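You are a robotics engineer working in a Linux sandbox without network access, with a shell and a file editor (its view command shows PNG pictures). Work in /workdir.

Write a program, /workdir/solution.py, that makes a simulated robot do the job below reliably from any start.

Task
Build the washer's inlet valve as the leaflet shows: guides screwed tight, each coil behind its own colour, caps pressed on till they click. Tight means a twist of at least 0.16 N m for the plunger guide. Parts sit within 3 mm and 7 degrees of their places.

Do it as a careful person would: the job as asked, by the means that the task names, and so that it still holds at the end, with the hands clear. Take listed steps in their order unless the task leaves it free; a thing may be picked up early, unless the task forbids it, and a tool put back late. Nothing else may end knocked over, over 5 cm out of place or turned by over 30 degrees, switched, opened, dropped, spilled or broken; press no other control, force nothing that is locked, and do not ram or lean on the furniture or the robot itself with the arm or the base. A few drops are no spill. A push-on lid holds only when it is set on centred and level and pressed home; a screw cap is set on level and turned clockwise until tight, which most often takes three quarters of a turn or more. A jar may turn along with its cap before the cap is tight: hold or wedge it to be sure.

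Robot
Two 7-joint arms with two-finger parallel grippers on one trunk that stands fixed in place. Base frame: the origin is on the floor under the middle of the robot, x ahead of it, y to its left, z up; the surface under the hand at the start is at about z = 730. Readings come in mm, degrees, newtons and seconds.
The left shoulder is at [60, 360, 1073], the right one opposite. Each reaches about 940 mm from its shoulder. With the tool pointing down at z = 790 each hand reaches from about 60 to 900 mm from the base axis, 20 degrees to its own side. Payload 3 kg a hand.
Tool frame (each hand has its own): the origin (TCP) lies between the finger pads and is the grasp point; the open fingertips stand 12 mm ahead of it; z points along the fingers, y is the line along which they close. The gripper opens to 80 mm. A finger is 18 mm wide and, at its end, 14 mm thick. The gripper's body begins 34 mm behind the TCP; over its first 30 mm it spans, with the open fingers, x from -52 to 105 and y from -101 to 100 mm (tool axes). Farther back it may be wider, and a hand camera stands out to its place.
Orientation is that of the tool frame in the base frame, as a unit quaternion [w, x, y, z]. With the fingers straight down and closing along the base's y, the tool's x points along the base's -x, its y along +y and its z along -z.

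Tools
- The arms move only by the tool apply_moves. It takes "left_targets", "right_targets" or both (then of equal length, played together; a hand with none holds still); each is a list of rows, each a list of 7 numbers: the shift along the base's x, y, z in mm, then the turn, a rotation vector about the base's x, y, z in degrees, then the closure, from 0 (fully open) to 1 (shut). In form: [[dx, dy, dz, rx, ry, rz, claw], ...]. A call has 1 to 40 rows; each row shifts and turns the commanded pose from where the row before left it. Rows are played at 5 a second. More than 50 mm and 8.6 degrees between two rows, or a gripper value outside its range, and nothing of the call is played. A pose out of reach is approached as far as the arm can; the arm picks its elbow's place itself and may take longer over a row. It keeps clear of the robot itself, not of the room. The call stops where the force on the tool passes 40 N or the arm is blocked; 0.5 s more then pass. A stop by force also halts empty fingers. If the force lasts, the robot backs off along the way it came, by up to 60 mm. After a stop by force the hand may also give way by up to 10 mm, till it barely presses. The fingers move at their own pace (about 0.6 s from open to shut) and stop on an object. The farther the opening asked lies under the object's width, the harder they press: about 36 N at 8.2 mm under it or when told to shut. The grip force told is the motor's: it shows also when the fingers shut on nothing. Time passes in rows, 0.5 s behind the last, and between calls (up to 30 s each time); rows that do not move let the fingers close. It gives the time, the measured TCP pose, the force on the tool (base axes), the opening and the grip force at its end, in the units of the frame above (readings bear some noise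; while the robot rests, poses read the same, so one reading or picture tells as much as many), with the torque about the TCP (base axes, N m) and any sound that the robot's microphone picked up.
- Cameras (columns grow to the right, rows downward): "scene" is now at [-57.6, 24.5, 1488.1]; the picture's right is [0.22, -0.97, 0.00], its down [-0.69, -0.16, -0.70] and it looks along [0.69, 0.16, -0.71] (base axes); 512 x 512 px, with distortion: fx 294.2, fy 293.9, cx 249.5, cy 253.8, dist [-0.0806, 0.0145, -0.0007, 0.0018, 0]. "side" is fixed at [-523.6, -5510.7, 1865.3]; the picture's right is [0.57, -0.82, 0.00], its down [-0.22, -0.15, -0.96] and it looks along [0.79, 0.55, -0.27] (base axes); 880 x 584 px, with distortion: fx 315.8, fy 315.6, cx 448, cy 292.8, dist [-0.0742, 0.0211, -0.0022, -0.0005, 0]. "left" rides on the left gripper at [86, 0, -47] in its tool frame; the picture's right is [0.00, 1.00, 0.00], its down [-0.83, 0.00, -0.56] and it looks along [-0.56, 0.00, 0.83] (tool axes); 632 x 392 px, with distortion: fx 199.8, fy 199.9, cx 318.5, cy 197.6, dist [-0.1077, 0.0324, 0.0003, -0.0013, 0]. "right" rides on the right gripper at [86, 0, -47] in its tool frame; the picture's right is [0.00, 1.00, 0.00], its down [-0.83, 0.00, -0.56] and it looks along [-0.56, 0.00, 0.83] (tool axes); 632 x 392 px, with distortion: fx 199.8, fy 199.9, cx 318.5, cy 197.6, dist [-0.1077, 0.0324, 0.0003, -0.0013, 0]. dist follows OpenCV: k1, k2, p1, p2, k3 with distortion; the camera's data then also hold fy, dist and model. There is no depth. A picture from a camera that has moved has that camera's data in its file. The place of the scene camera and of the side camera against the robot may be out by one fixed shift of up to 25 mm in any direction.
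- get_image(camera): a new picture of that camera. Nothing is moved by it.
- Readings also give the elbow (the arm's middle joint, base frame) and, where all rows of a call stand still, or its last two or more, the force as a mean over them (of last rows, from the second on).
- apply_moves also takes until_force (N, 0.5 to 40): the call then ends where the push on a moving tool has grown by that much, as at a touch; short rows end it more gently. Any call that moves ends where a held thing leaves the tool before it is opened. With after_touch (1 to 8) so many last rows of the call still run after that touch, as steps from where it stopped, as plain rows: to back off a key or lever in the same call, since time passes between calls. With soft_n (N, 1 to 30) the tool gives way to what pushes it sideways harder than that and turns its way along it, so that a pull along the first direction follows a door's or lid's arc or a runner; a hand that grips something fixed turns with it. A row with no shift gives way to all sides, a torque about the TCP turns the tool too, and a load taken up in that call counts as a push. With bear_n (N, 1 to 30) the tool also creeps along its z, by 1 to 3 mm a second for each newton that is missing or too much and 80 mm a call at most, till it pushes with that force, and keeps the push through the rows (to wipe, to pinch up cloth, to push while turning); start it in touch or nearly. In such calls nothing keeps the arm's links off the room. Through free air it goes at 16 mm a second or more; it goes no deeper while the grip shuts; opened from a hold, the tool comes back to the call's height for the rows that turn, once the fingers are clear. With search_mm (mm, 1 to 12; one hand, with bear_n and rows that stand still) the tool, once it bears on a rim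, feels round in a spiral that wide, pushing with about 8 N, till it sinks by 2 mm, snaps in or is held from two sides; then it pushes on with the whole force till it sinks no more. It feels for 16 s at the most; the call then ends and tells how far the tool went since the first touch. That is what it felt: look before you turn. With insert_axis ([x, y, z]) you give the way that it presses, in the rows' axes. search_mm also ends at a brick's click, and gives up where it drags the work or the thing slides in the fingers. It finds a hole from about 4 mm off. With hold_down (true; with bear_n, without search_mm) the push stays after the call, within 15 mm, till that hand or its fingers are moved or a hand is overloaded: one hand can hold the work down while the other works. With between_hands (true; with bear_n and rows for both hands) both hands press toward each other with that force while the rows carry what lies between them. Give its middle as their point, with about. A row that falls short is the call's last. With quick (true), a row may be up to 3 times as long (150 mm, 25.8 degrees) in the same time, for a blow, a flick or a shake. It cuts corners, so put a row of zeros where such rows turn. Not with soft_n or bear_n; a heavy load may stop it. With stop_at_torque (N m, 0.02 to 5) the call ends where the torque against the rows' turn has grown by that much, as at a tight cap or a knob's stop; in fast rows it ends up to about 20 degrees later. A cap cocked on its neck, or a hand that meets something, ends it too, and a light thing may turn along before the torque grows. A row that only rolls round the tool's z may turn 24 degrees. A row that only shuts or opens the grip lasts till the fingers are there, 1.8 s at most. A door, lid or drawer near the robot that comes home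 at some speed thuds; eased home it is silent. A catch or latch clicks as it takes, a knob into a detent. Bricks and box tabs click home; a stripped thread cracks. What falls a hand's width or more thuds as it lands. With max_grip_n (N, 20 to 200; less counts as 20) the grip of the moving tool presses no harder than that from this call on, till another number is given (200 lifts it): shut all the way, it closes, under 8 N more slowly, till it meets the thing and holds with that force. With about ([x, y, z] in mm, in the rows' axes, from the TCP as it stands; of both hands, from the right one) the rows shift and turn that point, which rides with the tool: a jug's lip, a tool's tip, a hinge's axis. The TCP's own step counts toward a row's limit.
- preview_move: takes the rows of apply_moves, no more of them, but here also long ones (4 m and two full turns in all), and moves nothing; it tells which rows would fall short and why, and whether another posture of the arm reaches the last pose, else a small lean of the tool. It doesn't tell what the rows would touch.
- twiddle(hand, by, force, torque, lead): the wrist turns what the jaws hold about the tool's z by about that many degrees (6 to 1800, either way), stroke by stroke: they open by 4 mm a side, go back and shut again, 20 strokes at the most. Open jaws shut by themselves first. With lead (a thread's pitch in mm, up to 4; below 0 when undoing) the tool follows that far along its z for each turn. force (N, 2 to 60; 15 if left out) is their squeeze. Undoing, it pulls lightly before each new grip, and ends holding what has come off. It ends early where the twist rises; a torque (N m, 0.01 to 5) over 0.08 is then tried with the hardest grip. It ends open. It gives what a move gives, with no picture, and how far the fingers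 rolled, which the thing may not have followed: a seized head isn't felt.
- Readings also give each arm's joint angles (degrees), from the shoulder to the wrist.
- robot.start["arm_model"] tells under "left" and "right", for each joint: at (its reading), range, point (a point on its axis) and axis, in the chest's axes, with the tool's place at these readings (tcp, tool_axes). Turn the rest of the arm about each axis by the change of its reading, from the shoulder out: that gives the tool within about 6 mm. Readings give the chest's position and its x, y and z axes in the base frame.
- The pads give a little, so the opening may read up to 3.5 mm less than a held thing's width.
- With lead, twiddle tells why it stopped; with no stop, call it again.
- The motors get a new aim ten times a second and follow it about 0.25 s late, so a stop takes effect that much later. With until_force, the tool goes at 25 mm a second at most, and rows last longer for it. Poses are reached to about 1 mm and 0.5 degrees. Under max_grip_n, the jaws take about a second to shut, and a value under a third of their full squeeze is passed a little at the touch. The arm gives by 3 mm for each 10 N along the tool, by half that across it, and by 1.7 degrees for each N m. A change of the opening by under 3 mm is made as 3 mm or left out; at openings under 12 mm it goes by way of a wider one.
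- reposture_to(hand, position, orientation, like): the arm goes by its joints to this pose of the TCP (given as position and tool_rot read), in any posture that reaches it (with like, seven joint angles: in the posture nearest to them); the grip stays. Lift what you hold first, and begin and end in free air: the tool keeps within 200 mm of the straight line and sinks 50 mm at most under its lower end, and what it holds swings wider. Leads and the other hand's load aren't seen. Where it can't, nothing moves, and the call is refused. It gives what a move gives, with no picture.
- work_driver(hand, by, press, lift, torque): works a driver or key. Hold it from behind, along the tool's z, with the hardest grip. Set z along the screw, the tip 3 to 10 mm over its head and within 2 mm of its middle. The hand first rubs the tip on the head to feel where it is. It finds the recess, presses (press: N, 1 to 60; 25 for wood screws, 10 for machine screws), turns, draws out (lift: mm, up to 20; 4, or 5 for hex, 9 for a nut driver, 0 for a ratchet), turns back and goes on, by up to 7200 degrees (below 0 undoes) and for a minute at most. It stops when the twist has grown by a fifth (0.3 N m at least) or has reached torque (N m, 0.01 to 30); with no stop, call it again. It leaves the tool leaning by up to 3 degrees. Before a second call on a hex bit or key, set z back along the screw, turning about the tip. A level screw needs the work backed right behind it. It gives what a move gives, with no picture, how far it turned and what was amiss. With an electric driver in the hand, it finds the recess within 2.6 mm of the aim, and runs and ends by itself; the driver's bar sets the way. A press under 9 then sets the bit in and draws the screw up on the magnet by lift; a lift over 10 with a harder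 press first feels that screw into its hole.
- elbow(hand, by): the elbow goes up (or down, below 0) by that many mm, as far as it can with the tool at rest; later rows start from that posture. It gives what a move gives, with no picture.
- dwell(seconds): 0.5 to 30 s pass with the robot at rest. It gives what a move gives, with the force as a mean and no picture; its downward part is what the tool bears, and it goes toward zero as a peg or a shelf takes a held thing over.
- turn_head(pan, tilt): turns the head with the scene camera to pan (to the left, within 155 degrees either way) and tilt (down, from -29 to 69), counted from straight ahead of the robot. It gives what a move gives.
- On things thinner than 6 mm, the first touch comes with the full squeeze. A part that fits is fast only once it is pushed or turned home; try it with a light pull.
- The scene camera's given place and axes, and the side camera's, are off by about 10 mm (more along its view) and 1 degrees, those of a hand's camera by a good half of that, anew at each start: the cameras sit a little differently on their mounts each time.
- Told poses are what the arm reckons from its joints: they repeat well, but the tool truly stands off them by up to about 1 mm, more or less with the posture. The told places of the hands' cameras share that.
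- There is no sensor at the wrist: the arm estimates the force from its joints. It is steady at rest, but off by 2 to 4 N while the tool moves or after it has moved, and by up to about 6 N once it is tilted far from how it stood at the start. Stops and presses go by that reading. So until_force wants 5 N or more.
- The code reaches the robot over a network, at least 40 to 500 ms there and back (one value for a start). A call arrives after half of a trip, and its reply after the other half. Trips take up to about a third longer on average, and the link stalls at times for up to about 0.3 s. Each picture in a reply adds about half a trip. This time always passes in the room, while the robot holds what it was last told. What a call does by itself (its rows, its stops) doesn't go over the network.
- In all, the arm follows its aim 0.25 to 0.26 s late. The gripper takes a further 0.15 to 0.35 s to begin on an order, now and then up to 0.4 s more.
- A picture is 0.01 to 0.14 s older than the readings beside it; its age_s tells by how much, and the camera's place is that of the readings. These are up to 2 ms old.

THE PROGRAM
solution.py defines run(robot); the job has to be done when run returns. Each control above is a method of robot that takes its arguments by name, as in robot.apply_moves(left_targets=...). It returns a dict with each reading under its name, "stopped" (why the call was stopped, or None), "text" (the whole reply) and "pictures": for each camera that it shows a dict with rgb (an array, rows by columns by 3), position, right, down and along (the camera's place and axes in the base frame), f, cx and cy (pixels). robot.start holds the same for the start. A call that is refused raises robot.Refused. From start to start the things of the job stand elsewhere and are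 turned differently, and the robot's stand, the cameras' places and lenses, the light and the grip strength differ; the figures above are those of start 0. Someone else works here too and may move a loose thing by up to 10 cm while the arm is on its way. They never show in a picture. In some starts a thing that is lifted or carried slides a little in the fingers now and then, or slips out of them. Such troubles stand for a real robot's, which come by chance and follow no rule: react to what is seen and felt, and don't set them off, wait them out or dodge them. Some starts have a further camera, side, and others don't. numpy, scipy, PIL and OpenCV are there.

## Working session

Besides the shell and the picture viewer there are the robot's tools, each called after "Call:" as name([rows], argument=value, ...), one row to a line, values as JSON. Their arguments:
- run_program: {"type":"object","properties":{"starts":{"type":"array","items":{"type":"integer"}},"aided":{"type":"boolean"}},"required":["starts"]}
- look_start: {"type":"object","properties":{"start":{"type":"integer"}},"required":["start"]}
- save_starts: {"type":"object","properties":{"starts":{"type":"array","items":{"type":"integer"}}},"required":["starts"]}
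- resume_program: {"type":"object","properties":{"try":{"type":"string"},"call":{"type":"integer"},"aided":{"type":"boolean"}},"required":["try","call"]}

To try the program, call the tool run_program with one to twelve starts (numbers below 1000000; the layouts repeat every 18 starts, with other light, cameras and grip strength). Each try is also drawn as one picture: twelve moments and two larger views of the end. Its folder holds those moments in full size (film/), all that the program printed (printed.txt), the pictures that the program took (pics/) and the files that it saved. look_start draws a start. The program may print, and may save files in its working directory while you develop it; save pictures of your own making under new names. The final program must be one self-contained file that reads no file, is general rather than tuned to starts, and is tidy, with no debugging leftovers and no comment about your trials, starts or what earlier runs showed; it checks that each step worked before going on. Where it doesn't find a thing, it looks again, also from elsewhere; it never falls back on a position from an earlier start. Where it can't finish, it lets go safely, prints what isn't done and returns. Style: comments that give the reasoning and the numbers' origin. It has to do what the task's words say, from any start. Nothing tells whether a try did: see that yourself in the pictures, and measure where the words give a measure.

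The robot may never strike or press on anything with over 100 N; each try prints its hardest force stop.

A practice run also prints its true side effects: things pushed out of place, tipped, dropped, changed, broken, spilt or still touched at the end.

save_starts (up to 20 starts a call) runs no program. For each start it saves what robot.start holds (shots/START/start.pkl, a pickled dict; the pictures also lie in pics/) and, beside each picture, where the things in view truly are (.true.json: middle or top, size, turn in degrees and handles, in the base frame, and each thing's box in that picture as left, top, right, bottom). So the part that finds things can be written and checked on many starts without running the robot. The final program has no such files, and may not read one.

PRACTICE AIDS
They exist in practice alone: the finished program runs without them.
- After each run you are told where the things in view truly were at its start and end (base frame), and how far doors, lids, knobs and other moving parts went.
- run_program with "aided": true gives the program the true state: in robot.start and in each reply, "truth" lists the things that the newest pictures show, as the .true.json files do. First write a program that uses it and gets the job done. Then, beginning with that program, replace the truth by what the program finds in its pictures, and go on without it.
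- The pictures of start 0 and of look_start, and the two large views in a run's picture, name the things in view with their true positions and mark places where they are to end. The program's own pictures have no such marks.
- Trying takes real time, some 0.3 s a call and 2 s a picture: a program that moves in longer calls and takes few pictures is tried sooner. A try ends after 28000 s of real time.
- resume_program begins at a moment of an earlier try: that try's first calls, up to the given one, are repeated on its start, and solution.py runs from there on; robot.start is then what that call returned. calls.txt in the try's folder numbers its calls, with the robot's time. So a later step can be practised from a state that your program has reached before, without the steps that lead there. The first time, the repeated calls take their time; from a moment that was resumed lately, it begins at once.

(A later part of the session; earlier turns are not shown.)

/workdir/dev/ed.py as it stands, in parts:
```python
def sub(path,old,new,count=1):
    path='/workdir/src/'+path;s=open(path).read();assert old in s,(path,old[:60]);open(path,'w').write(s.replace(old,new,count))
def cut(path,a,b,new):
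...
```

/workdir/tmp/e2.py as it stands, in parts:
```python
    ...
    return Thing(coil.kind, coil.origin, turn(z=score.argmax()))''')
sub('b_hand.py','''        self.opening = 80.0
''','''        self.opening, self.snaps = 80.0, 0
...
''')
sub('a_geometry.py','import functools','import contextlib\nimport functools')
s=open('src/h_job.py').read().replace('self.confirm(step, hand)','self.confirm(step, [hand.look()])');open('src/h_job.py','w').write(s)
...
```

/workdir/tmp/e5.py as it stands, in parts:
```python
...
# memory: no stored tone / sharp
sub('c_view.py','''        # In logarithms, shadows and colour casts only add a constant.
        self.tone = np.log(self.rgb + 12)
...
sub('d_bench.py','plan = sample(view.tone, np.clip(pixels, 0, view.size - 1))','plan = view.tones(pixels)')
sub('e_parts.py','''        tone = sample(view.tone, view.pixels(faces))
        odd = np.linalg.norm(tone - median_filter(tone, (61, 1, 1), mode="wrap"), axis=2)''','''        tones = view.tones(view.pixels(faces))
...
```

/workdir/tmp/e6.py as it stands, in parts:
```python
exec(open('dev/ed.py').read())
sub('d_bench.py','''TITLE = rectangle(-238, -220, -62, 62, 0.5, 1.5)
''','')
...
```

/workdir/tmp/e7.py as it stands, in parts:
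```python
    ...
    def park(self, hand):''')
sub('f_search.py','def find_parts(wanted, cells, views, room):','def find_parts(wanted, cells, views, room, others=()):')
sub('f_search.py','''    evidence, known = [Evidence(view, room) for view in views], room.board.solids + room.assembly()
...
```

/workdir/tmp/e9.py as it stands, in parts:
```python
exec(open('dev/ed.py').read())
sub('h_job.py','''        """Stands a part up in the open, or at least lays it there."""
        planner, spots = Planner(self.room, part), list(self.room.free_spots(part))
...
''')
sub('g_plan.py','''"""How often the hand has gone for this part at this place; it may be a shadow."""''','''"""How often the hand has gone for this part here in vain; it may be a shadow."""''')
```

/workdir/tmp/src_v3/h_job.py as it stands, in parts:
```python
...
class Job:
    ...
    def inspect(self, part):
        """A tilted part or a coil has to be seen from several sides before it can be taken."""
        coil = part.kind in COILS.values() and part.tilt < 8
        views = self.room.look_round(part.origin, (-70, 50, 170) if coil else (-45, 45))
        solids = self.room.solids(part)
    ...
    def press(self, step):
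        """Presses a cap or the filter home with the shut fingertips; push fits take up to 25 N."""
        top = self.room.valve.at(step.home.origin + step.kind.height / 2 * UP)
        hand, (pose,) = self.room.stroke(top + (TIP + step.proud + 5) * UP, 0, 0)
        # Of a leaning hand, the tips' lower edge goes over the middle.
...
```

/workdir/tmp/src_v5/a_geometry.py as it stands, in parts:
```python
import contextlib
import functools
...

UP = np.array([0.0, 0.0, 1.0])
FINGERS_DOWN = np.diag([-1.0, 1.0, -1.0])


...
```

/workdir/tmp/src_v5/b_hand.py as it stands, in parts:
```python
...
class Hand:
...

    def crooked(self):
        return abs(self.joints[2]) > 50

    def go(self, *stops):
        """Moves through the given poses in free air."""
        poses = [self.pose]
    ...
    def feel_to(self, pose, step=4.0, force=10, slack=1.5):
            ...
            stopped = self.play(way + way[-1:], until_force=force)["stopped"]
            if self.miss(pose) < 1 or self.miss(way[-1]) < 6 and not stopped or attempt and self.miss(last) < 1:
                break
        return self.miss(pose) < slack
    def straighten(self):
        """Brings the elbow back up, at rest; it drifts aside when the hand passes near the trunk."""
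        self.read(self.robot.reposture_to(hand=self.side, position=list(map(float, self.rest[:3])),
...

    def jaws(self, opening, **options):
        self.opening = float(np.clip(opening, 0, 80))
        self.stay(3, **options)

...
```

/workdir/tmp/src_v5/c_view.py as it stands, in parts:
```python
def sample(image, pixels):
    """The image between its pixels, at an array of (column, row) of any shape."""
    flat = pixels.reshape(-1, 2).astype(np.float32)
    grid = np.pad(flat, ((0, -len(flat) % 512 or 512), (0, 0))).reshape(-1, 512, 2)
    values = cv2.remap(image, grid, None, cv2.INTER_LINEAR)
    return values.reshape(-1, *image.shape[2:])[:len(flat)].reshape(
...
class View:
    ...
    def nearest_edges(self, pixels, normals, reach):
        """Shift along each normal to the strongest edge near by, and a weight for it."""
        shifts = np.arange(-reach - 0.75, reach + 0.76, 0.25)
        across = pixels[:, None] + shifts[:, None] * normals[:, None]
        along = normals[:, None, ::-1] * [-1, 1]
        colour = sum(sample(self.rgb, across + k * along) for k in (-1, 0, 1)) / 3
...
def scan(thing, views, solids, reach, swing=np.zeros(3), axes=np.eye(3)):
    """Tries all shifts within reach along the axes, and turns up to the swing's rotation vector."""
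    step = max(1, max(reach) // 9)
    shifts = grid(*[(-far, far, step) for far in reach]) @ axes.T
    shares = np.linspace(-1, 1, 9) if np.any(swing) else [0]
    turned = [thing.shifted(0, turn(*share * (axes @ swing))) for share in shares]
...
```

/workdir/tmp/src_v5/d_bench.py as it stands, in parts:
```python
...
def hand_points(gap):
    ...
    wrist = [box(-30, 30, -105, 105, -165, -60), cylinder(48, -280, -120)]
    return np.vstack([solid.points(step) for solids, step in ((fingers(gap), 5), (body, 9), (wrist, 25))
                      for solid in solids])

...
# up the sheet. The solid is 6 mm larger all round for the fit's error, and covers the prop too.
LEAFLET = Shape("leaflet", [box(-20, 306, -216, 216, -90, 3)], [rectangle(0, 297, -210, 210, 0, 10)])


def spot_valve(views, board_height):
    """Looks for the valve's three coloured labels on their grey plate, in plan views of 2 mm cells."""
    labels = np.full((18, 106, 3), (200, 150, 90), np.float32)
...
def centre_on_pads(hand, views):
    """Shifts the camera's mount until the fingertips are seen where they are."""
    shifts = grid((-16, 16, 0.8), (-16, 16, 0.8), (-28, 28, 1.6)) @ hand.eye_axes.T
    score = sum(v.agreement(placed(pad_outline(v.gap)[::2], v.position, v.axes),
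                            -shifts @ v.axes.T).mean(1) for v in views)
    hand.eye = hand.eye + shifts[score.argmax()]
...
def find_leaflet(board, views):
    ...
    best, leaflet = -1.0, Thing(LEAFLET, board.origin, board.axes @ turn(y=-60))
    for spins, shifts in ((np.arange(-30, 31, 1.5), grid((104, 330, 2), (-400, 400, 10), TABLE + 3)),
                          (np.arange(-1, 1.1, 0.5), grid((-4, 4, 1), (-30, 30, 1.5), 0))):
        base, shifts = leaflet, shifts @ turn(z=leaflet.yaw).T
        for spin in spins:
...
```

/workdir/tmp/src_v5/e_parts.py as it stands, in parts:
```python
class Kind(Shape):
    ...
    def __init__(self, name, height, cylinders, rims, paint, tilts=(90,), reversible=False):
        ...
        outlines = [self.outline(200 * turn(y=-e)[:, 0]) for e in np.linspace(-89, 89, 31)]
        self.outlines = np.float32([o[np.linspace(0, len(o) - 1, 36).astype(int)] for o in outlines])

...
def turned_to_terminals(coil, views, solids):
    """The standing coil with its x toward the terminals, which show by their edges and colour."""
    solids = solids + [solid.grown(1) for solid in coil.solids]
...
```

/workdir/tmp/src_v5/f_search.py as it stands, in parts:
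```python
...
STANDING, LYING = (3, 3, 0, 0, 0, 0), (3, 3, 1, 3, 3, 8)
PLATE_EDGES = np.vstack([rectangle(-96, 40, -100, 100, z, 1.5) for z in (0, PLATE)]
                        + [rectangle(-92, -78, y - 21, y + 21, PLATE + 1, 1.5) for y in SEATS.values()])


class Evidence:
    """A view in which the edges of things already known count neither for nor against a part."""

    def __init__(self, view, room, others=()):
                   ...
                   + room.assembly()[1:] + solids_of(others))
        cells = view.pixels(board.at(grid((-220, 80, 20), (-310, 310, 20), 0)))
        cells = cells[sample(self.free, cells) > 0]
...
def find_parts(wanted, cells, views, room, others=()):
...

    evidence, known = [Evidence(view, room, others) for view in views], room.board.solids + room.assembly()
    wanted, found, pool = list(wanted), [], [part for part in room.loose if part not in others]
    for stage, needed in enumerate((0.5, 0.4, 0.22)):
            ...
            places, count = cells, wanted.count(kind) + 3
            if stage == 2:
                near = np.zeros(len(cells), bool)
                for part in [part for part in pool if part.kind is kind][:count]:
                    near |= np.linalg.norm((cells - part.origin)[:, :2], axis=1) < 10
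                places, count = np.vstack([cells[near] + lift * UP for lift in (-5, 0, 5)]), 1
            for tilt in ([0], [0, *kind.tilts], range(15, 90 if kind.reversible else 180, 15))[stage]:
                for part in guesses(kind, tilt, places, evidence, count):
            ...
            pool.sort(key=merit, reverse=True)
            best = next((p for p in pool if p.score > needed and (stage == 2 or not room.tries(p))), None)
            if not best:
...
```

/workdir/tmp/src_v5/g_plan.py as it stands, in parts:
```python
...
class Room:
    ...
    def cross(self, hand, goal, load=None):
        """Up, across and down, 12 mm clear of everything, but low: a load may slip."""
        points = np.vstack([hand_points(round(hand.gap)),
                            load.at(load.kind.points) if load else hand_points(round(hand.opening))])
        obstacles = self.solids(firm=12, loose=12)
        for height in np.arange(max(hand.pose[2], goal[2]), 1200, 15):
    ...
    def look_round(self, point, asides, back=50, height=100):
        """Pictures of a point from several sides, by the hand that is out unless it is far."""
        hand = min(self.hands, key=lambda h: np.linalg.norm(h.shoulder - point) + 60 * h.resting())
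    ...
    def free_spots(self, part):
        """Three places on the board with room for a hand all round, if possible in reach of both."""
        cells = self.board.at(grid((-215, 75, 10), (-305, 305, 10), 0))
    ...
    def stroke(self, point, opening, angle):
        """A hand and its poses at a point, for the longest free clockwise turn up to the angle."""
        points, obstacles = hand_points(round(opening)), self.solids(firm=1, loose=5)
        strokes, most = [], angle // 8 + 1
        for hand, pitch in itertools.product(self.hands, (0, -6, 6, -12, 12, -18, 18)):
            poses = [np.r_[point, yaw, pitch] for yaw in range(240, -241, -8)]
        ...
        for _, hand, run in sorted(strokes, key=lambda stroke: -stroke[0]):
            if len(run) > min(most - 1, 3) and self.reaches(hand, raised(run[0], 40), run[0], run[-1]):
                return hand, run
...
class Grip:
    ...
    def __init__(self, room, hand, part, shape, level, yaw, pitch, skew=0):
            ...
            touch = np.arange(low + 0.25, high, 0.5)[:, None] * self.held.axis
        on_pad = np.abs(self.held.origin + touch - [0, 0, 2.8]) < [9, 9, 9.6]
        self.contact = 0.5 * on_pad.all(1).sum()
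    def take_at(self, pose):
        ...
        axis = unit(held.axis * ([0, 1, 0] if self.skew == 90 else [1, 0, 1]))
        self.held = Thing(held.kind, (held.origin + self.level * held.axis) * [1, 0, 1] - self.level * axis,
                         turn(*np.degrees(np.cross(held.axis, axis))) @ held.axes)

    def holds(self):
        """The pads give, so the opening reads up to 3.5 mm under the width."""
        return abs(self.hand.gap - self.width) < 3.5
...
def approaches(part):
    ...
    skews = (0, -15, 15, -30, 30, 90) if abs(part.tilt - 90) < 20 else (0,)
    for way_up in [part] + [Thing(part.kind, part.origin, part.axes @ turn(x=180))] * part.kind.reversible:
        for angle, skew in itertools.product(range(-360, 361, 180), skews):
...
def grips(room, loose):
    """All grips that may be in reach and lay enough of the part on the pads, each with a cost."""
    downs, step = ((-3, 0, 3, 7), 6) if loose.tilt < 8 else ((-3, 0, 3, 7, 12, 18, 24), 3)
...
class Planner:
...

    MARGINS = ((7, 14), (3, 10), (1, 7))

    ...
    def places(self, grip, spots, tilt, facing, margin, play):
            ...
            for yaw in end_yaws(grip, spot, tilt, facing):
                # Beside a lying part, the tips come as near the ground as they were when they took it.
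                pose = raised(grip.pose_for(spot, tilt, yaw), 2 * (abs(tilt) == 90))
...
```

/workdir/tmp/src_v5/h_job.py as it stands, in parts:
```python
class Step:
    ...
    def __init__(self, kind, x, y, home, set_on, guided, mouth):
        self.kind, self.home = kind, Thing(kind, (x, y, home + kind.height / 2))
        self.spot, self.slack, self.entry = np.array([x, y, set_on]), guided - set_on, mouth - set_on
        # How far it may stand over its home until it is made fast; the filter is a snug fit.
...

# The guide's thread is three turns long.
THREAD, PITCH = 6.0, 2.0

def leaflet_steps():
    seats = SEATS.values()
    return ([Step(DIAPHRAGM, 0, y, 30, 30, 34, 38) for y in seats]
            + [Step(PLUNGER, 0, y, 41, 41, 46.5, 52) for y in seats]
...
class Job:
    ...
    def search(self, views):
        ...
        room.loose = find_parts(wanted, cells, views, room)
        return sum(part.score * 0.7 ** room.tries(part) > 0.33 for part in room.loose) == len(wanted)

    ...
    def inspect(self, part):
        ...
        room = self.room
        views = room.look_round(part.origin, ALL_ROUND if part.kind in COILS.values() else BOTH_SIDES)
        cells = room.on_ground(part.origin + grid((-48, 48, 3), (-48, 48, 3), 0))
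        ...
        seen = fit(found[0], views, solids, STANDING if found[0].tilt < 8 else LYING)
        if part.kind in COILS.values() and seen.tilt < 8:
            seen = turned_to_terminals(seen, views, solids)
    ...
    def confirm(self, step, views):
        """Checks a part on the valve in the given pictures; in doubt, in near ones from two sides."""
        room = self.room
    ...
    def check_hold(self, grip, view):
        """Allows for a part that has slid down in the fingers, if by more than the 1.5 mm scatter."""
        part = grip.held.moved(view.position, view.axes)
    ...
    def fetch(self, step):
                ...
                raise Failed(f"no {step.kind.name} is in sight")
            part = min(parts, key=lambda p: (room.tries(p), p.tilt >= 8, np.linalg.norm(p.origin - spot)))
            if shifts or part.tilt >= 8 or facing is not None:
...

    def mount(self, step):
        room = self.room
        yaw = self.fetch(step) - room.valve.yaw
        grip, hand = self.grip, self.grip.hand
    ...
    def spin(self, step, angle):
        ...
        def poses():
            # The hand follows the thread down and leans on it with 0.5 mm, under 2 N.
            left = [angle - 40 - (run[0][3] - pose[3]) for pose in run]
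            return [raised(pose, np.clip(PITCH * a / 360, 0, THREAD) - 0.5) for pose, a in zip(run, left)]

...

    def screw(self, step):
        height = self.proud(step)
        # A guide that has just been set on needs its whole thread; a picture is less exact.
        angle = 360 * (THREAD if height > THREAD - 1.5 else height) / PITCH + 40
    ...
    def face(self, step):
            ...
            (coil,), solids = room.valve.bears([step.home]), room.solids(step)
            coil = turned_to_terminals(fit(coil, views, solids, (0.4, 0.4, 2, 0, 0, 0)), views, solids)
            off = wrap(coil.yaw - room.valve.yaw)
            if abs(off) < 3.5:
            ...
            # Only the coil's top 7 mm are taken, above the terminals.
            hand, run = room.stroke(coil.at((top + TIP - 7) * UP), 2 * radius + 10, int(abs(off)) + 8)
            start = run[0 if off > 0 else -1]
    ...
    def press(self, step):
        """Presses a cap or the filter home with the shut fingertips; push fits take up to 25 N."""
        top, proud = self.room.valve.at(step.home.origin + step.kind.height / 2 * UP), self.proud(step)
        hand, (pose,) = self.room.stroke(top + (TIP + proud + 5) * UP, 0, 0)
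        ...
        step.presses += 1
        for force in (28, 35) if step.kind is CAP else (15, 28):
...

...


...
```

```bash
cd /workdir && python3 - <<'E'
exec(open('dev/ed.py').read())
def head(path,title):
    p='/workdir/src/'+path;s=open(p).read().lstrip('\n');open(p,'w').write('\n\n# '+('-- '+title+' ').ljust(98,'-')+'\n\n'+s)
# ---- a
sub('a_geometry.py','import contextlib','''"""Builds the washer's inlet valve: diaphragms, plungers, guides, coils, caps, then the filter.

Things are modelled as boxes and cylinders, and found by laying their outlines on the edges in the
hand cameras' pictures, which gives their places to about a millimetre. The last millimetres of
every approach are made by touch. Each step is checked by sight, twist or sound; after a failure,
the valve and the table are looked over again. Lengths are in mm and angles in degrees.
"""
import contextlib''')
sub('a_geometry.py','''UP = np.array(''','# '+'-- Geometry '.ljust(98,'-')+'''

UP = np.array(''')
# ---- b
head('b_hand.py','The arms')
sub('b_hand.py','''            if self.miss(pose) < 1 or self.miss(way[-1]) < 6 and not stopped or attempt and self.miss(last) < 1:
                break''','''            through = not stopped and self.miss(way[-1]) < 6
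            touched = attempt > 0 and self.miss(last) < 1
            if through or touched or self.miss(pose) < 1:
                break''')
sub('b_hand.py','"""Brings the elbow back up, at rest; it drifts aside when the hand passes near the trunk."""','"""Brings the elbow back up, at rest; it drifts aside as the hand passes the trunk."""')
sub('b_hand.py','''    def crooked(self):
''','''    def crooked(self):
        """Whether the upper arm has rolled so far that the elbow stands out sideways."""
''')
sub('b_hand.py','''        """Moves through the given poses in free air."""''','''        """Moves through the given poses in free air, in calls of 40 rows."""''')
sub('b_hand.py','''    def jaws(self, opening, **options):
''','''    def jaws(self, opening, **options):
        """Three still rows give the fingers the time that they need."""
''')
# ---- c
head('c_view.py','Pictures')
sub('c_view.py','''    """The image between its pixels, at an array of (column, row) of any shape."""''','''    """The image between its pixels, at any array of (column, row); remap wants short rows."""''')
sub('c_view.py','''    grid = np.pad(flat, ((0, -len(flat) % 512 or 512), (0, 0))).reshape(-1, 512, 2)
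    values = cv2.remap(image, grid, None, cv2.INTER_LINEAR)''','''    rows = np.pad(flat, ((0, -len(flat) % 512 or 512), (0, 0))).reshape(-1, 512, 2)
    values = cv2.remap(image, rows, None, cv2.INTER_LINEAR)''')
sub('c_view.py','''        """Shift along each normal to the strongest edge near by, and a weight for it."""''','''        """Shift along each normal to the strongest edge near by, and a weight for it.

        The slope is sampled every quarter pixel, and a parabola through its peak gives the rest.
        """''')
sub('c_view.py','''    """Tries all shifts within reach along the axes, and turns up to the swing's rotation vector."""''','''    """Tries all shifts within reach along the axes, and turns up to the swing's rotation vector.

    Of equal matches, a small penalty picks the one that is nearest to what was expected.
    """''')
# ---- d
head('d_bench.py','Hand, bench and calibration')
sub('d_bench.py','''    return np.vstack([solid.points(step) for solids, step in ((fingers(gap), 5), (body, 9), (wrist, 25))
                      for solid in solids])''','''    spacings = (fingers(gap), 5), (body, 9), (wrist, 25)
    return np.vstack([solid.points(step) for solids, step in spacings for solid in solids])''')
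sub('d_bench.py','''LEAFLET = Shape("leaflet", [box(-20, 306, -216, 216, -90, 3)], [rectangle(0, 297, -210, 210, 0, 10)])''','''LEAFLET = Shape("leaflet", [box(-20, 306, -216, 216, -90, 3)],
                [rectangle(0, 297, -210, 210, 0, 10)])''')
sub('d_bench.py','''    """Looks for the valve's three coloured labels on their grey plate, in plan views of 2 mm cells."""''','''    """Looks for the valve's three labels on their grey plate, in plan views of 2 mm cells.

    Most of the brightness is taken out, so that the colours count and shadows don't.
    """''')
sub('d_bench.py','''    """Shifts the camera's mount until the fingertips are seen where they are."""''','''    """Shifts the camera's mount until the fingertips are seen where they are.

    The task gives the mount's error as some 6 mm, and more along the view; this spans twice that.
    """''')
cut('d_bench.py','''    for spins, shifts in ((np.arange(-30''','''        base, shifts =''','''    coarse = np.arange(-30, 31, 1.5), grid((104, 330, 2), (-400, 400, 10), TABLE + 3)
    fine = np.arange(-1, 1.1, 0.5), grid((-4, 4, 1), (-30, 30, 1.5), 0)
    for spins, shifts in coarse, fine:
''')
# ---- e
head('e_parts.py','The parts')
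sub('e_parts.py','''        self.outlines = np.float32([o[np.linspace(0, len(o) - 1, 36).astype(int)] for o in outlines])''','''        self.outlines = np.float32([o[np.int32(np.linspace(0, len(o) - 1, 36))] for o in outlines])''')
sub('e_parts.py','''    """The standing coil with its x toward the terminals, which show by their edges and colour."""''','''    """The standing coil with its x toward the terminals.

    Each degree is scored by the plates' edges, and by how their colour differs from what lies
    within 30 degrees either way. The count starts at 8, so that a few points can't decide.
    """''')
# ---- f
head('f_search.py','Finding loose parts')
cut('f_search.py','PLATE_EDGES =','''

class Evidence''','''PLATE_EDGES = np.vstack(
    [rectangle(-96, 40, -100, 100, z, 1.5) for z in (0, PLATE)]
    + [rectangle(-92, -78, y - 21, y + 21, PLATE + 1, 1.5) for y in SEATS.values()])
''')
sub('f_search.py','''    evidence, known = [Evidence(view, room, others) for view in views], room.board.solids + room.assembly()
''','''    evidence = [Evidence(view, room, others) for view in views]
    known = room.board.solids + room.assembly()
''')
sub('f_search.py','''            for tilt in ([0], [0, *kind.tilts], range(15, 90 if kind.reversible else 180, 15))[stage]:''','''            any_tilt = range(15, 90 if kind.reversible else 180, 15)
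            for tilt in ([0], [0, *kind.tilts], any_tilt)[stage]:''')
sub('f_search.py','''            best = next((p for p in pool if p.score > needed and (stage == 2 or not room.tries(p))), None)''','''            best = next((part for part in pool if part.score > needed
                         and (stage == 2 or not room.tries(part))), None)''')
sub('f_search.py','''        cells = view.pixels(board.at(grid((-220''','''        # The board's wood is the reference for colours, as each camera has its own cast.
        cells = view.pixels(board.at(grid((-220''')
sub('f_search.py','''            if stage == 2:
''','''            if stage == 2:
                # A part may lean on another thing at any angle, near a poor match for its kind.
''')
# ---- g
head('g_plan.py','Planning moves and grips')
sub('g_plan.py','''        points = np.vstack([hand_points(round(hand.gap)),
                            load.at(load.kind.points) if load else hand_points(round(hand.opening))])
''','''        more = load.at(load.kind.points) if load else hand_points(round(hand.opening))
        points = np.vstack([hand_points(round(hand.gap)), more])
''')
sub('g_plan.py','''"""Three places on the board with room for a hand all round, if possible in reach of both."""''','''"""Three places on the board with 65 mm of room, if possible, and in reach of both hands."""''')
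sub('g_plan.py','''            if len(run) > min(most - 1, 3) and self.reaches(hand, raised(run[0], 40), run[0], run[-1]):''','''            if len(run) >= min(most, 4) and self.reaches(hand, raised(run[0], 40), run[0], run[-1]):''')
sub('g_plan.py','''        """A hand and its poses at a point, for the longest free clockwise turn up to the angle."""''','''        """A hand and its poses at a point, for the longest free clockwise turn up to the angle.

        The poses lie a row's turn apart. A hand that leans reaches farther, but upright is better.
        """''')
cut('g_plan.py','''        self.held = Thing(held.kind, (held.origin''','''
    def holds''','''        origin = (held.origin + self.level * held.axis) * [1, 0, 1] - self.level * axis
        squared = turn(*np.degrees(np.cross(held.axis, axis)))
        self.held = Thing(held.kind, origin, squared @ held.axes)
''')
sub('g_plan.py','''    for way_up in [part] + [Thing(part.kind, part.origin, part.axes @ turn(x=180))] * part.kind.reversible:''','''    flipped = Thing(part.kind, part.origin, part.axes @ turn(x=180))
    for way_up in (part, flipped) if part.kind.reversible else (part,):''')
sub('g_plan.py','''# Beside a lying part, the tips come as near the ground as they were when they took it.''','''# Beside a lying part, the tips come as near the ground as when they took it.''')
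sub('g_plan.py','''        on_pad = np.abs(''','''        # The pad is 18 mm wide and reaches from 6.8 mm behind the TCP to the tip.
        on_pad = np.abs(''')
sub('g_plan.py','''    """All grips that may be in reach and lay enough of the part on the pads, each with a cost."""''','''    """All grips that may be in reach and lay 6 mm of the part on the pads, each with a cost.

    The cost favours a near hand that is already out, little twist and lean, a long contact and
    the part's top, which keeps the fingers clear of the seat.
    """''')
sub('g_plan.py','''    MARGINS = ''','''    # The clearance to loose things, and how much wider than the part the jaws open.
    MARGINS = ''')
# ---- h
head('h_job.py','The job')
sub('h_job.py','''        self.spot, self.slack, self.entry = np.array([x, y, set_on]), guided - set_on, mouth - set_on''','''        self.spot = np.array([x, y, set_on])
        self.slack, self.entry = guided - set_on, mouth - set_on''')
sub('h_job.py','''# The guide's thread is three turns long.''','''# A guide sinks by 6 mm in three turns.''')
sub('h_job.py','''def leaflet_steps():
''','''def leaflet_steps():
    """The leaflet's order. The heights follow from the sizes of the parts and their seats."""
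''')
sub('h_job.py','''        return sum(part.score * 0.7 ** room.tries(part) > 0.33 for part in room.loose) == len(wanted)''','''        sure = [part for part in room.loose if part.score * 0.7 ** room.tries(part) > 0.33]
        return len(sure) == len(wanted)''')
sub('h_job.py','''        views = room.look_round(part.origin, ALL_ROUND if part.kind in COILS.values() else BOTH_SIDES)''','''        coil = part.kind in COILS.values()
        views = room.look_round(part.origin, ALL_ROUND if coil else BOTH_SIDES)''')
sub('h_job.py','''        if part.kind in COILS.values() and seen.tilt < 8:''','''        if coil and seen.tilt < 8:''')
sub('h_job.py','''"""Checks a part on the valve in the given pictures; in doubt, in near ones from two sides."""''','''"""Checks a part on the valve in these pictures; in doubt, in near ones from two sides."""''')
sub('h_job.py','''"""Allows for a part that has slid down in the fingers, if by more than the 1.5 mm scatter."""''','''"""Allows for a part that has slid down in the fingers by more than the 1.5 mm scatter."""''')
sub('h_job.py','''            part = min(parts, key=lambda p: (room.tries(p), p.tilt >= 8, np.linalg.norm(p.origin - spot)))''','''            part = min(parts, key=lambda part: (room.tries(part), part.tilt >= 8,
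                                                np.linalg.norm(part.origin - spot)))''')
sub('h_job.py','''            left = [angle - 40 - (run[0][3] - pose[3]) for pose in run]
            return [raised(pose, np.clip(PITCH * a / 360, 0, THREAD) - 0.5) for pose, a in zip(run, left)]''','''            turns = [(angle - 40 - (run[0][3] - pose[3])) / 360 for pose in run]
            return [raised(pose, np.clip(PITCH * left, 0, THREAD) - 0.5)
                    for pose, left in zip(run, turns)]''')
sub('h_job.py','''            coil = turned_to_terminals(fit(coil, views, solids, (0.4, 0.4, 2, 0, 0, 0)), views, solids)
            off = wrap(coil.yaw - room.valve.yaw)''','''            coil = fit(coil, views, solids, (0.4, 0.4, 2, 0, 0, 0))
            off = wrap(turned_to_terminals(coil, views, solids).yaw - room.valve.yaw)''')
sub('h_job.py','''            hand, run = room.stroke(coil.at((top + TIP - 7) * UP), 2 * radius + 10, int(abs(off)) + 8)''','''            point = coil.at((top + TIP - 7) * UP)
            hand, run = room.stroke(point, 2 * radius + 10, int(abs(off)) + 8)''')
sub('h_job.py','''        top, proud = self.room.valve.at(step.home.origin + step.kind.height / 2 * UP), self.proud(step)''','''        top = self.room.valve.at(step.home.origin + step.kind.height / 2 * UP)
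        proud = self.proud(step)''')
sub('h_job.py','''        for force in (28, 35) if step.kind is CAP else (15, 28):
''','''        # The arm gives 3 mm for each 10 N, so the aim lies well below the place. A cap tells that
        # it is home by its click, the filter by its depth.
        for force in (28, 35) if step.kind is CAP else (15, 28):
''')
sub('h_job.py','''                    self.review([other for other in self.steps if other in (step, *self.room.fitted)])''','''                    self.review([s for s in self.steps if s is step or s in self.room.fitted])''')
sub('h_job.py','''    def mount(self, step):
''','''    def mount(self, step):
        """Sets a part in or on its seat, and sees that it is there."""
''')
sub('h_job.py','''    def screw(self, step):
        height''','''    def screw(self, step):
        """Runs a guide down, with 40 degrees to spare, and tightens it."""
        height''')
cut('h_job.py','''    def withdraw(self):''',None,'''    def withdraw(self):
        """Lets go of what is held, and takes both hands away from the work."""
        if self.room:
            self.free_hands()
            for hand in self.hands:
                self.room.park(hand)


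def run(robot):
    job = Job(robot)
    for stage in job.work, job.withdraw:
        try:
            stage()
        except Exception as trouble:
            # Whatever ends the work, the hands must still let go, and what is open must be told.
            print(f"Stopped: {trouble}")
    left = [step.name for step in job.steps if not step.done]
    print("Not done: " + ", ".join(left) if left else "The valve is built.")
''')
E
./mk.sh final; awk 'length>100{print FNR": "$0}' solution.py; grep -n -B3 -A3 "^# --" solution.py | head -70
```

```text
1796 solution.py
14-from scipy.ndimage import median_filter
15-from scipy.spatial.transform import Rotation
16-
17:# -- Geometry --------------------------------------------------------------------------------------
18-
19-UP = np.array([0.0, 0.0, 1.0])
20-FINGERS_DOWN = np.diag([-1.0, 1.0, -1.0])
--
190-    return [solid for thing in things for solid in thing.solids]
191-
192-
193:# -- The arms --------------------------------------------------------------------------------------
194-
195-class Failed(Exception):
196-    """A step didn't work; the caller may look again and try once more."""
--
378-        return View(self, self.robot.get_image(camera=self.side)["pictures"][self.side])
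379-
380-
381:# -- Pictures --------------------------------------------------------------------------------------
382-
383-def sample(image, pixels):
384-    """The image between its pixels, at any array of (column, row); remap wants short rows."""
--
557-    return thing, match(thing, views, solids)[0]
558-
559-
560:# -- Hand, bench and calibration -------------------------------------------------------------------
561-
562-# The hand in the tool frame. The task gives the fingers' size and the body's span; the rest is
563-# measured in the hand camera's own pictures.
--
712-    return leaflet
713-
714-
715:# -- The parts -------------------------------------------------------------------------------------
716-
717-class Kind(Shape):
718-    """A part's shape: cylinders (radius, from, to) and sharp rims (radius, height) over its foot.
--
806-    return Thing(coil.kind, coil.origin, turn(z=(total / count).sum(0).argmax()))
807-
808-
809:# -- Finding loose parts ---------------------------------------------------------------------------
810-
811-# How far a first guess at a loose part is off, in mm along and degrees about x, y and z.
812-STANDING, LYING = (3, 3, 0, 0, 0, 0), (3, 3, 1, 3, 3, 8)
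--
994-    return found
995-
996-
997:# -- Planning moves and grips ----------------------------------------------------------------------
998-
999-def carried(points, pose):
1000-    return pose[:3] + points @ tool_axes(pose).T
--
1287-    return sorted(range(-240, 241, 15), key=lambda yaw: abs(yaw - liked))
1288-
1289-
1290:# -- The job ---------------------------------------------------------------------------------------
1291-
1292-class Step:
1293-    """One of the leaflet's steps, in the valve's frame.
```

```bash
cd /workdir && python3 - <<'E'
exec(open('dev/ed.py').read())
sub('d_bench.py','''    The task gives the mount's error as some 6 mm, and more along the view; this spans twice that.''','''    The task puts the mount's error at some 6 mm, more along the view; the search is much wider.''')
E
./mk.sh final && cp solution.py tmp/final_1.py && grep -c "truth\|open(\|pickle" solution.py; python3 -c "
import ast,sys
t=ast.parse(open('/workdir/solution.py').read())
import re;s=open('/workdir/solution.py').read()
for n in ast.walk(t):
    if isinstance(n,(ast.FunctionDef,ast.ClassDef)) and len(re.findall(r'\b'+n.name+r'\b',s))<2: print('unused',n.name)
for n in t.body:
    if isinstance(n,ast.Assign):
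        for x in ast.walk(n.targets[0]):
            if isinstance(x,ast.Name) and len(re.findall(r'\b'+x.id+r'\b',s))<2: print('unused',x.id)
"
```

```text
1796 solution.py
0
```

Call:
run_program(starts=[216,203,208,211,214])

```text
start 216: the program ran to its end; ended at 1376 s after 605 calls; force stops 1, the hardest at 117 N; side effects: none; picture: runs/036_start216/film.png
truly, at the start (base frame, mm): diaphragm middle [579.0, 151.0, 751.0], turned -98.0 degrees; plunger middle [809.0, 179.0, 758.0], turned 85.0 degrees; red coil middle [733.0, -135.0, 753.0], turned -90.0 degrees; diaphragm middle [822.0, 235.0, 751.0], turned -23.0 degrees; plunger middle [618.0, 49.0, 758.0], turned -148.0 degrees; blue coil middle [585.0, -33.0, 753.0], turned -135.0 degrees; diaphragm middle [808.0, 368.0, 751.0], turned -174.0 degrees; plunger middle [667.0, 480.0, 735.0], turned -1.0 degrees; yellow coil middle [738.0, -50.0, 753.0], turned -90.0 degrees; inlet filter middle [507.0, 96.0, 762.0], turned -33.0 degrees; plunger guide middle [749.0, 288.0, 760.0], turned 79.0 degrees; coil cap middle [645.0, -30.0, 746.0], turned -90.0 degrees; plunger guide middle [755.0, 380.0, 771.0], turned -90.0 degrees; coil cap middle [645.0, -92.0, 746.0], turned -90.0 degrees; plunger guide middle [659.0, 399.0, 760.0], turned -178.0 degrees; coil cap middle [645.0, -154.0, 746.0], turned -90.0 degrees
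truly, at the end (base frame, mm): diaphragm middle [742.0, 130.0, 781.0], turned -102.0 degrees; plunger middle [742.0, 194.0, 799.0], turned 86.0 degrees; red coil middle [743.0, 195.0, 810.0], turned -80.0 degrees; diaphragm middle [742.0, 194.0, 781.0], turned -24.0 degrees; plunger middle [741.0, 130.0, 799.0], turned -153.0 degrees; blue coil middle [743.0, 131.0, 810.0], turned -90.0 degrees; diaphragm middle [741.0, 67.0, 781.0], turned 170.0 degrees; plunger middle [741.0, 67.0, 799.0], turned -116.0 degrees; yellow coil middle [743.0, 66.0, 810.0], turned -92.0 degrees; inlet filter middle [683.0, 130.0, 776.0], turned -19.0 degrees; plunger guide middle [741.0, 131.0, 801.0], turned -53.0 degrees; coil cap middle [741.0, 195.0, 830.0], turned -75.0 degrees; plunger guide middle [741.0, 195.0, 801.0], turned -90.0 degrees; coil cap middle [741.0, 131.0, 830.0], turned -73.0 degrees; plunger guide middle [741.0, 67.0, 801.0], turned -111.0 degrees; coil cap middle [741.0, 67.0, 830.0], turned -75.0 degrees
cap at the blue seat: the cap isn't where it was
The valve is built.

start 203: the program ran to its end; ended at 1272 s after 572 calls; force stops 0; side effects: none; picture: runs/036_start203/film.png
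truly, at the start (base frame, mm): diaphragm middle [512.0, 115.0, 751.0], turned -79.0 degrees; plunger middle [616.0, 1.0, 758.0], turned -60.0 degrees; red coil middle [732.0, -185.0, 753.0], turned -90.0 degrees; diaphragm middle [578.0, -38.0, 751.0], turned -165.0 degrees; plunger middle [755.0, 378.0, 758.0], turned -78.0 degrees; blue coil middle [562.0, -90.0, 753.0], turned -90.0 degrees; diaphragm middle [607.0, 183.0, 751.0], turned -105.0 degrees; plunger middle [623.0, 63.0, 758.0], turned 30.0 degrees; yellow coil middle [737.0, -100.0, 753.0], turned -90.0 degrees; inlet filter middle [591.0, 78.0, 762.0], turned 17.0 degrees; plunger guide middle [727.0, 275.0, 760.0], turned 155.0 degrees; coil cap middle [645.0, -80.0, 746.0], turned -90.0 degrees; plunger guide middle [755.0, 330.0, 771.0], turned -90.0 degrees; coil cap middle [645.0, -142.0, 746.0], turned -90.0 degrees; plunger guide middle [640.0, 365.0, 771.0], turned -90.0 degrees; coil cap middle [645.0, -204.0, 746.0], turned -90.0 degrees
truly, at the end (base frame, mm): diaphragm middle [737.0, 17.0, 781.0], turned -78.0 degrees; plunger middle [736.0, 81.0, 799.0], turned -60.0 degrees; red coil middle [739.0, 145.0, 810.0], turned -90.0 degrees; diaphragm middle [736.0, 81.0, 781.0], turned -135.0 degrees; plunger middle [737.0, 17.0, 799.0], turned -124.0 degrees; blue coil middle [739.0, 81.0, 810.0], turned -92.0 degrees; diaphragm middle [736.0, 145.0, 781.0], turned -104.0 degrees; plunger middle [736.0, 146.0, 799.0], turned 30.0 degrees; yellow coil middle [739.0, 17.0, 810.0], turned -90.0 degrees; inlet filter middle [679.0, 81.0, 776.0], turned -14.0 degrees; plunger guide middle [737.0, 17.0, 801.0], turned 33.0 degrees; coil cap middle [736.0, 145.0, 830.0], turned -90.0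 degrees; plunger guide middle [736.0, 145.0, 801.0], turned -105.0 degrees; coil cap middle [737.0, 81.0, 830.0], turned -75.0 degrees; plunger guide middle [737.0, 81.0, 801.0], turned -106.0 degrees; coil cap middle [737.0, 17.0, 830.0], turned -90.0 degrees
filter at the inlet: the filter at the inlet didn't go home
The valve is built.

start 208: the program ran to its end; ended at 1479 s after 535 calls; force stops 0; side effects: none; picture: runs/036_start208/film.png
truly, at the start (base frame, mm): diaphragm middle [553.0, 146.0, 751.0], turned 139.0 degrees; plunger middle [470.0, 7.0, 758.0], turned 129.0 degrees; red coil middle [682.0, -185.0, 753.0], turned -90.0 degrees; diaphragm middle [758.0, 401.0, 751.0], turned -8.0 degrees; plunger middle [644.0, 424.0, 748.0], turned 57.0 degrees; blue coil middle [490.0, -93.0, 753.0], turned 83.0 degrees; diaphragm middle [543.0, 88.0, 751.0], turned 135.0 degrees; plunger middle [816.0, 7.0, 735.0], turned 58.0 degrees; yellow coil middle [687.0, -100.0, 753.0], turned -90.0 degrees; inlet filter middle [693.0, -228.0, 762.0], turned -99.0 degrees; plunger guide middle [690.0, 250.0, 771.0], turned -90.0 degrees; coil cap middle [591.0, -66.0, 746.0], turned -104.0 degrees; plunger guide middle [705.0, 330.0, 771.0], turned -90.0 degrees; coil cap middle [595.0, -142.0, 746.0], turned -90.0 degrees; plunger guide middle [590.0, 365.0, 771.0], turned -90.0 degrees; coil cap middle [595.0, -204.0, 746.0], turned -90.0 degrees
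truly, at the end (base frame, mm): red coil middle [694.0, 143.0, 810.0], turned -91.0 degrees; blue coil middle [692.0, 80.0, 810.0], turned -91.0 degrees; yellow coil middle [693.0, 16.0, 810.0], turned -91.0 degrees; inlet filter middle [633.0, 80.0, 776.0], turned -99.0 degrees; plunger guide middle [691.0, 144.0, 801.0], turned -90.0 degrees; coil cap middle [691.0, 144.0, 830.0], turned -104.0 degrees; plunger guide middle [691.0, 80.0, 801.0], turned -105.0 degrees; coil cap middle [691.0, 80.0, 830.0], turned -76.0 degrees; plunger guide middle [691.0, 16.0, 801.0], turned -105.0 degrees; coil cap middle [691.0, 16.0, 830.0], turned -75.0 degrees
The valve is built.

start 211: the program ran to its end; ended at 1238 s after 555 calls; force stops 0; side effects: none; picture: runs/036_start211/film.png
truly, at the start (base frame, mm): diaphragm middle [627.0, 142.0, 751.0], turned 125.0 degrees; plunger middle [456.0, 179.0, 758.0], turned -46.0 degrees; red coil middle [687.0, -263.0, 753.0], turned 0.0 degrees; diaphragm middle [484.0, -5.0, 751.0], turned 35.0 degrees; plunger middle [683.0, 188.0, 758.0], turned -100.0 degrees; blue coil middle [513.0, -190.0, 753.0], turned -90.0 degrees; diaphragm middle [490.0, 295.0, 751.0], turned -20.0 degrees; plunger middle [629.0, -173.0, 758.0], turned -137.0 degrees; yellow coil middle [688.0, -200.0, 753.0], turned -90.0 degrees; inlet filter middle [509.0, -320.0, 762.0], turned 0.0 degrees; plunger guide middle [683.0, 137.0, 760.0], turned -172.0 degrees; coil cap middle [595.0, -180.0, 746.0], turned -90.0 degrees; plunger guide middle [705.0, 230.0, 771.0], turned -90.0 degrees; coil cap middle [595.0, -242.0, 746.0], turned -90.0 degrees; plunger guide middle [590.0, 265.0, 771.0], turned -90.0 degrees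; coil cap middle [595.0, -304.0, 746.0], turned -90.0 degrees
truly, at the end (base frame, mm): red coil middle [694.0, 45.0, 810.0], turned -88.0 degrees; blue coil middle [694.0, -19.0, 810.0], turned -89.0 degrees; yellow coil middle [694.0, -83.0, 810.0], turned -90.0 degrees; inlet filter middle [634.0, -20.0, 776.0], turned 18.0 degrees; plunger guide middle [691.0, -84.0, 801.0], turned -108.0 degrees; coil cap middle [691.0, 44.0, 830.0], turned -75.0 degrees; plunger guide middle [691.0, 44.0, 801.0], turned -91.0 degrees; coil cap middle [691.0, -20.0, 830.0], turned -91.0 degrees; plunger guide middle [691.0, -20.0, 801.0], turned -106.0 degrees; coil cap middle [691.0, -84.0, 830.0], turned -75.0 degrees
guide at the blue seat: the guide isn't where it was
The valve is built.

start 214: the program ran to its end; ended at 2164 s after 858 calls; force stops 0; side effects: none; picture: runs/036_start214/film.png
truly, at the start (base frame, mm): diaphragm middle [370.0, 306.0, 751.0], turned 86.0 degrees; plunger middle [498.0, 359.0, 758.0], turned 75.0 degrees; red coil middle [600.0, -251.0, 753.0], turned -83.0 degrees; diaphragm middle [442.0, 8.0, 751.0], turned 169.0 degrees; plunger middle [339.0, -106.0, 748.0], turned 131.0 degrees; blue coil middle [412.0, -140.0, 753.0], turned -90.0 degrees; diaphragm middle [427.0, 348.0, 751.0], turned 53.0 degrees; plunger middle [667.0, -55.0, 758.0], turned 27.0 degrees; yellow coil middle [587.0, -150.0, 753.0], turned -90.0 degrees; inlet filter middle [371.0, 66.0, 762.0], turned -167.0 degrees; plunger guide middle [590.0, 200.0, 771.0], turned -90.0 degrees; coil cap middle [495.0, -130.0, 746.0], turned -90.0 degrees; plunger guide middle [605.0, 280.0, 771.0], turned -90.0 degrees; coil cap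 middle [490.0, -207.0, 746.0], turned -10.0 degrees; plunger guide middle [500.0, 268.0, 760.0], turned -143.0 degrees; coil cap middle [495.0, -254.0, 746.0], turned -90.0 degrees
truly, at the end (base frame, mm): red coil middle [594.0, 94.0, 810.0], turned -91.0 degrees; blue coil middle [593.0, 29.0, 810.0], turned -90.0 degrees; yellow coil middle [593.0, -35.0, 810.0], turned -91.0 degrees; inlet filter middle [533.0, 30.0, 776.0], turned 148.0 degrees; plunger guide middle [591.0, 94.0, 801.0], turned -91.0 degrees; coil cap middle [591.0, 94.0, 830.0], turned -91.0 degrees; plunger guide middle [591.0, 30.0, 801.0], turned -106.0 degrees; coil cap middle [591.0, 30.0, 830.0], turned -10.0 degrees; plunger guide middle [591.0, -34.0, 801.0], turned -1.0 degrees; coil cap middle [591.0, -34.0, 830.0], turned -75.0 degrees
diaphragm at the blue seat: the diaphragm isn't where it was
plunger at the red seat: the left hand was stopped on its way
plunger at the yellow seat: the plunger isn't where it was
The valve is built.
```

```bash
cd /workdir && ls runs/036_start216 runs/036_start216/film | head -40; ls runs/036_start216/pics | wc -l; ls runs/036_start216/pics | tail -4; head -5 runs/036_start216/calls.txt; grep -v "apply_moves$\|get_image$\|preview_move$" runs/036_start216/calls.txt | head -20; cat runs/036_start216/printed.txt
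```

```text
runs/036_start216:
calls.txt
film
film.png
pics
printed.txt
solution.py

runs/036_start216/film:
00_0s.png
01_44s.png
02_108s.png
03_154s.png
04_217s.png
05_304s.png
06_481s.png
07_668s.png
08_874s.png
09_1023s.png
10_1196s.png
11_1376s.png
310
657_left.json
657_left.png
659_left.json
659_left.png
1 6.7 s apply_moves
2 11.2 s apply_moves
3 11.4 s get_image
4 16.4 s apply_moves
5 16.6 s get_image
cap at the blue seat: the cap isn't where it was
The valve is built.
```

View /workdir/runs/036_start216/film.png

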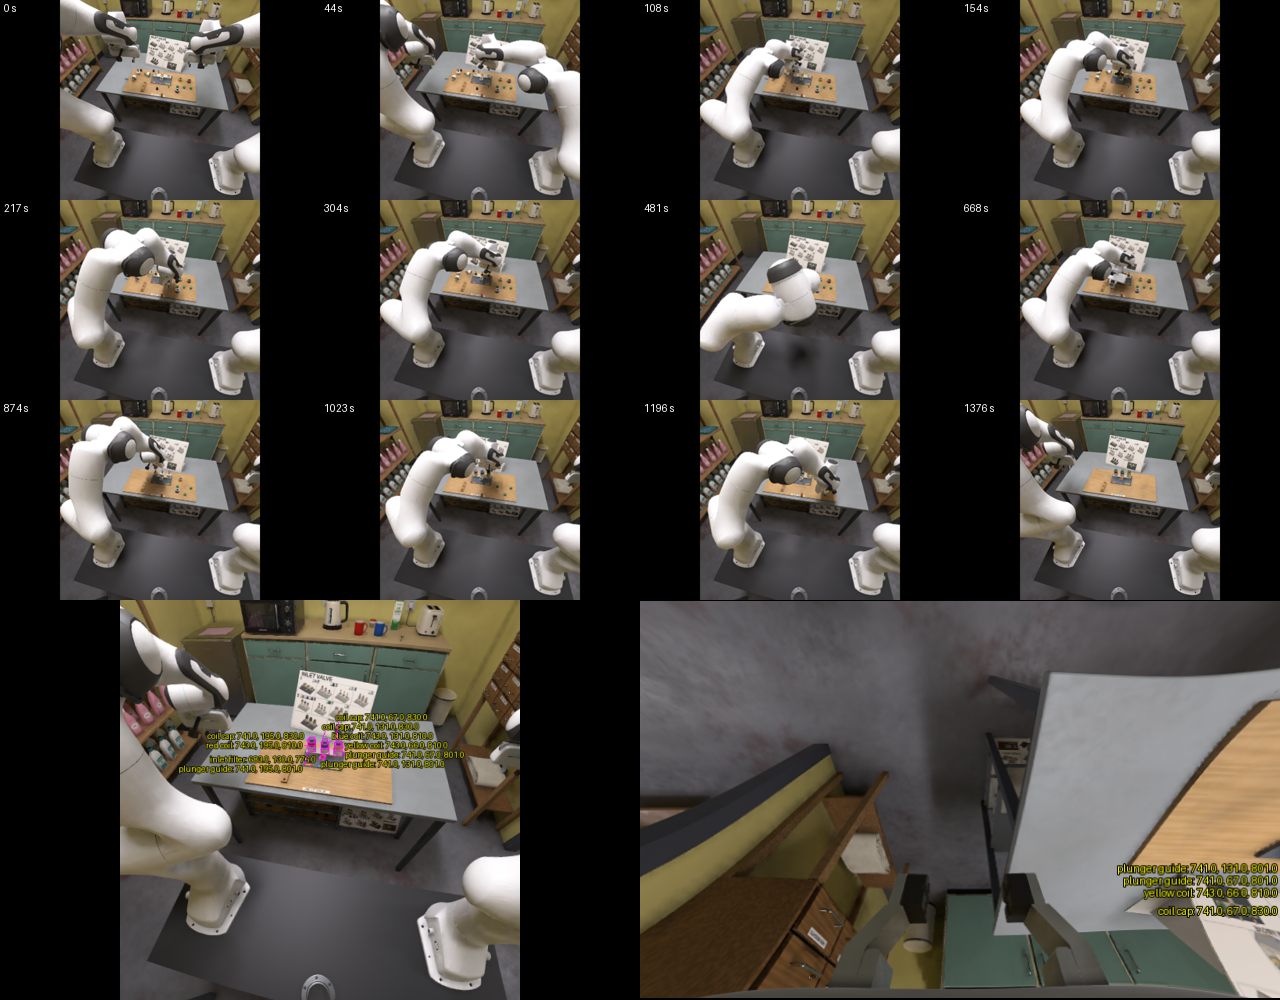

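```bash
cd /workdir && cat runs/036_start216/pics/657_left.json | head -c 900; echo; python3 - <<'E'
import glob,json,os,numpy as np
fs=sorted(glob.glob('/workdir/runs/036_start216/pics/*.json'))
C=[l.split() for l in open('/workdir/runs/036_start216/calls.txt')]
G=[c for c in C if c[3]=='get_image'];print(len(fs),len(G))
fs=[f for f in fs if not os.path.basename(f).startswith('000')]
for f,g in list(zip(fs,G))[-78:]:
    j=json.load(open(f));print(os.path.basename(f)[:5],g[0],g[1],np.round(j['position']).astype(int),end=' | ')
E
```

```text
{"position": [725.8, 194.6, 908.6], "right": [0.9594, 0.2821, -0.0031], "down": [0.2364, -0.7978, 0.5548], "along": [0.154, -0.5329, -0.832], "f": 199.8, "cx": 318.5, "cy": 197.6, "fy": 199.9, "dist": [-0.1077, 0.0324, 0.0003, -0.0013, 0], "model": "radial", "age_s": 0.019}
155 151
364_l 319 714.7 [658  90 942] | 391_l 344 803.9 [772 148 900] | 401_l 354 821.7 [690 138 902] | 405_r 357 832.5 [ 698 -103  852] | 407_r 359 837.6 [ 716 -177  852] | 409_r 361 842.7 [ 775 -130  852] | 414_l 366 858.9 [719 -39 841] | 416_l 368 863.4 [645 -88 826] | 422_l 373 873.8 [658 243 895] | 427_l 378 886.4 [659 245 902] | 429_l 380 890.3 [692 171 903] | 431_l 382 896.0 [757 248 902] | 433_l 384 898.8 [781 234 911] | 435_l 386 902.5 [793 179 902] | 437_l 388 911.3 [540 -44 845] | 439_l 390 916.3 [588  14 845] | 442_l 392 921.4 [621 -54 845] | 446_l 396 931.3 [531 -77 841] | 448_l 398 935.8 [522  31 852] | 453_l 403 945.6 [654 132 920] | 461_l 411 960.6 [656 133 949] | 463_l 413 963.5 [690 111 911] | 465_l 415 969.2 [761 183 903] | 468_l 417 972.0 [784 164 911] | 470_l 419 975.7 [790 111 903] | 472_l 421 984.9 [668 -54 861] | 474_l 423 990.0 [702  18 846] | 476_l 425 995.0 [775 -69 862] | 480_l 429 1001.3 [715  35 840] | 482_l 431 1005.8 [645 -53 849]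 | 487_l 436 1015.0 [650  68 917] | 496_l 444 1033.2 [649  68 924] | 498_l 446 1035.9 [688  51 910] | 500_l 448 1041.6 [765 118 903] | 502_l 450 1044.5 [786  98 903] | 504_l 452 1048.1 [789  43 902] | 508_l 456 1054.6 [683  30 834] | 510_l 458 1059.2 [570  14 842] | 515_l 463 1069.2 [659 218 911] | 520_l 468 1077.0 [657 219 918] | 528_l 475 1090.4 [695 266 930] | 532_l 479 1096.4 [ 592 -138  833] | 534_l 481 1100.9 [583 -31 841] | 538_l 485 1108.0 [688  93 908] | 540_l 487 1113.1 [725 196 907] | 542_l 489 1118.2 [803 119 908] | 544_l 491 1126.1 [689 111 921] | 546_l 493 1130.5 [719 182 921] | 549_l 495 1136.2 [421 225 966] | 551_l 497 1139.0 [551 224 966] | 553_l 499 1141.9 [681 224 966] | 555_l 501 1145.1 [681 424 966] | 557_l 503 1148.0 [551 424 966] | 559_l 505 1150.8 [421 424 966] | 562_r 508 1159.4 [422  42 974] | 564_r 510 1162.2 [552  43 974] | 566_r 512 1164.9 [652  25 974] | 568_r 514 1168.1 [ 682 -158  974] | 570_r 516 1171.0 [ 552 -157  974] | 572_r 518 1173.8 [ 422 -157  974] | 578_l 523 1196.7 [ 507 -149  833] | 580_l 525 1201.1 [498 -42 841] | 585_l 530 1210.9 [666 175 912] | 590_l 535 1219.1 [666 175 918] | 597_l 542 1232.6 [703 210 930] | 602_r 547 1243.8 [ 661 -221  840] | 604_r 549 1248.2 [ 557 -178  835] | 609_r 554 1258.5 [662  22 904] | 615_r 559 1266.2 [661  21 910] | 623_l 567 1287.4 [701 145 930] | 627_l 571 1292.8 [544 154 857] | 629_l 573 1297.3 [431 140 869] | 634_l 578 1306.5 [600 154 888] | 645_l 588 1331.5 [601 153 894] | 653_l 596 1349.2 [646 208 894] | 655_l 598 1354.2 [690  92 908] | 657_l 600 1359.3 [726 195 909] | 659_l 602 1364.4 [804 118 908] | 
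```

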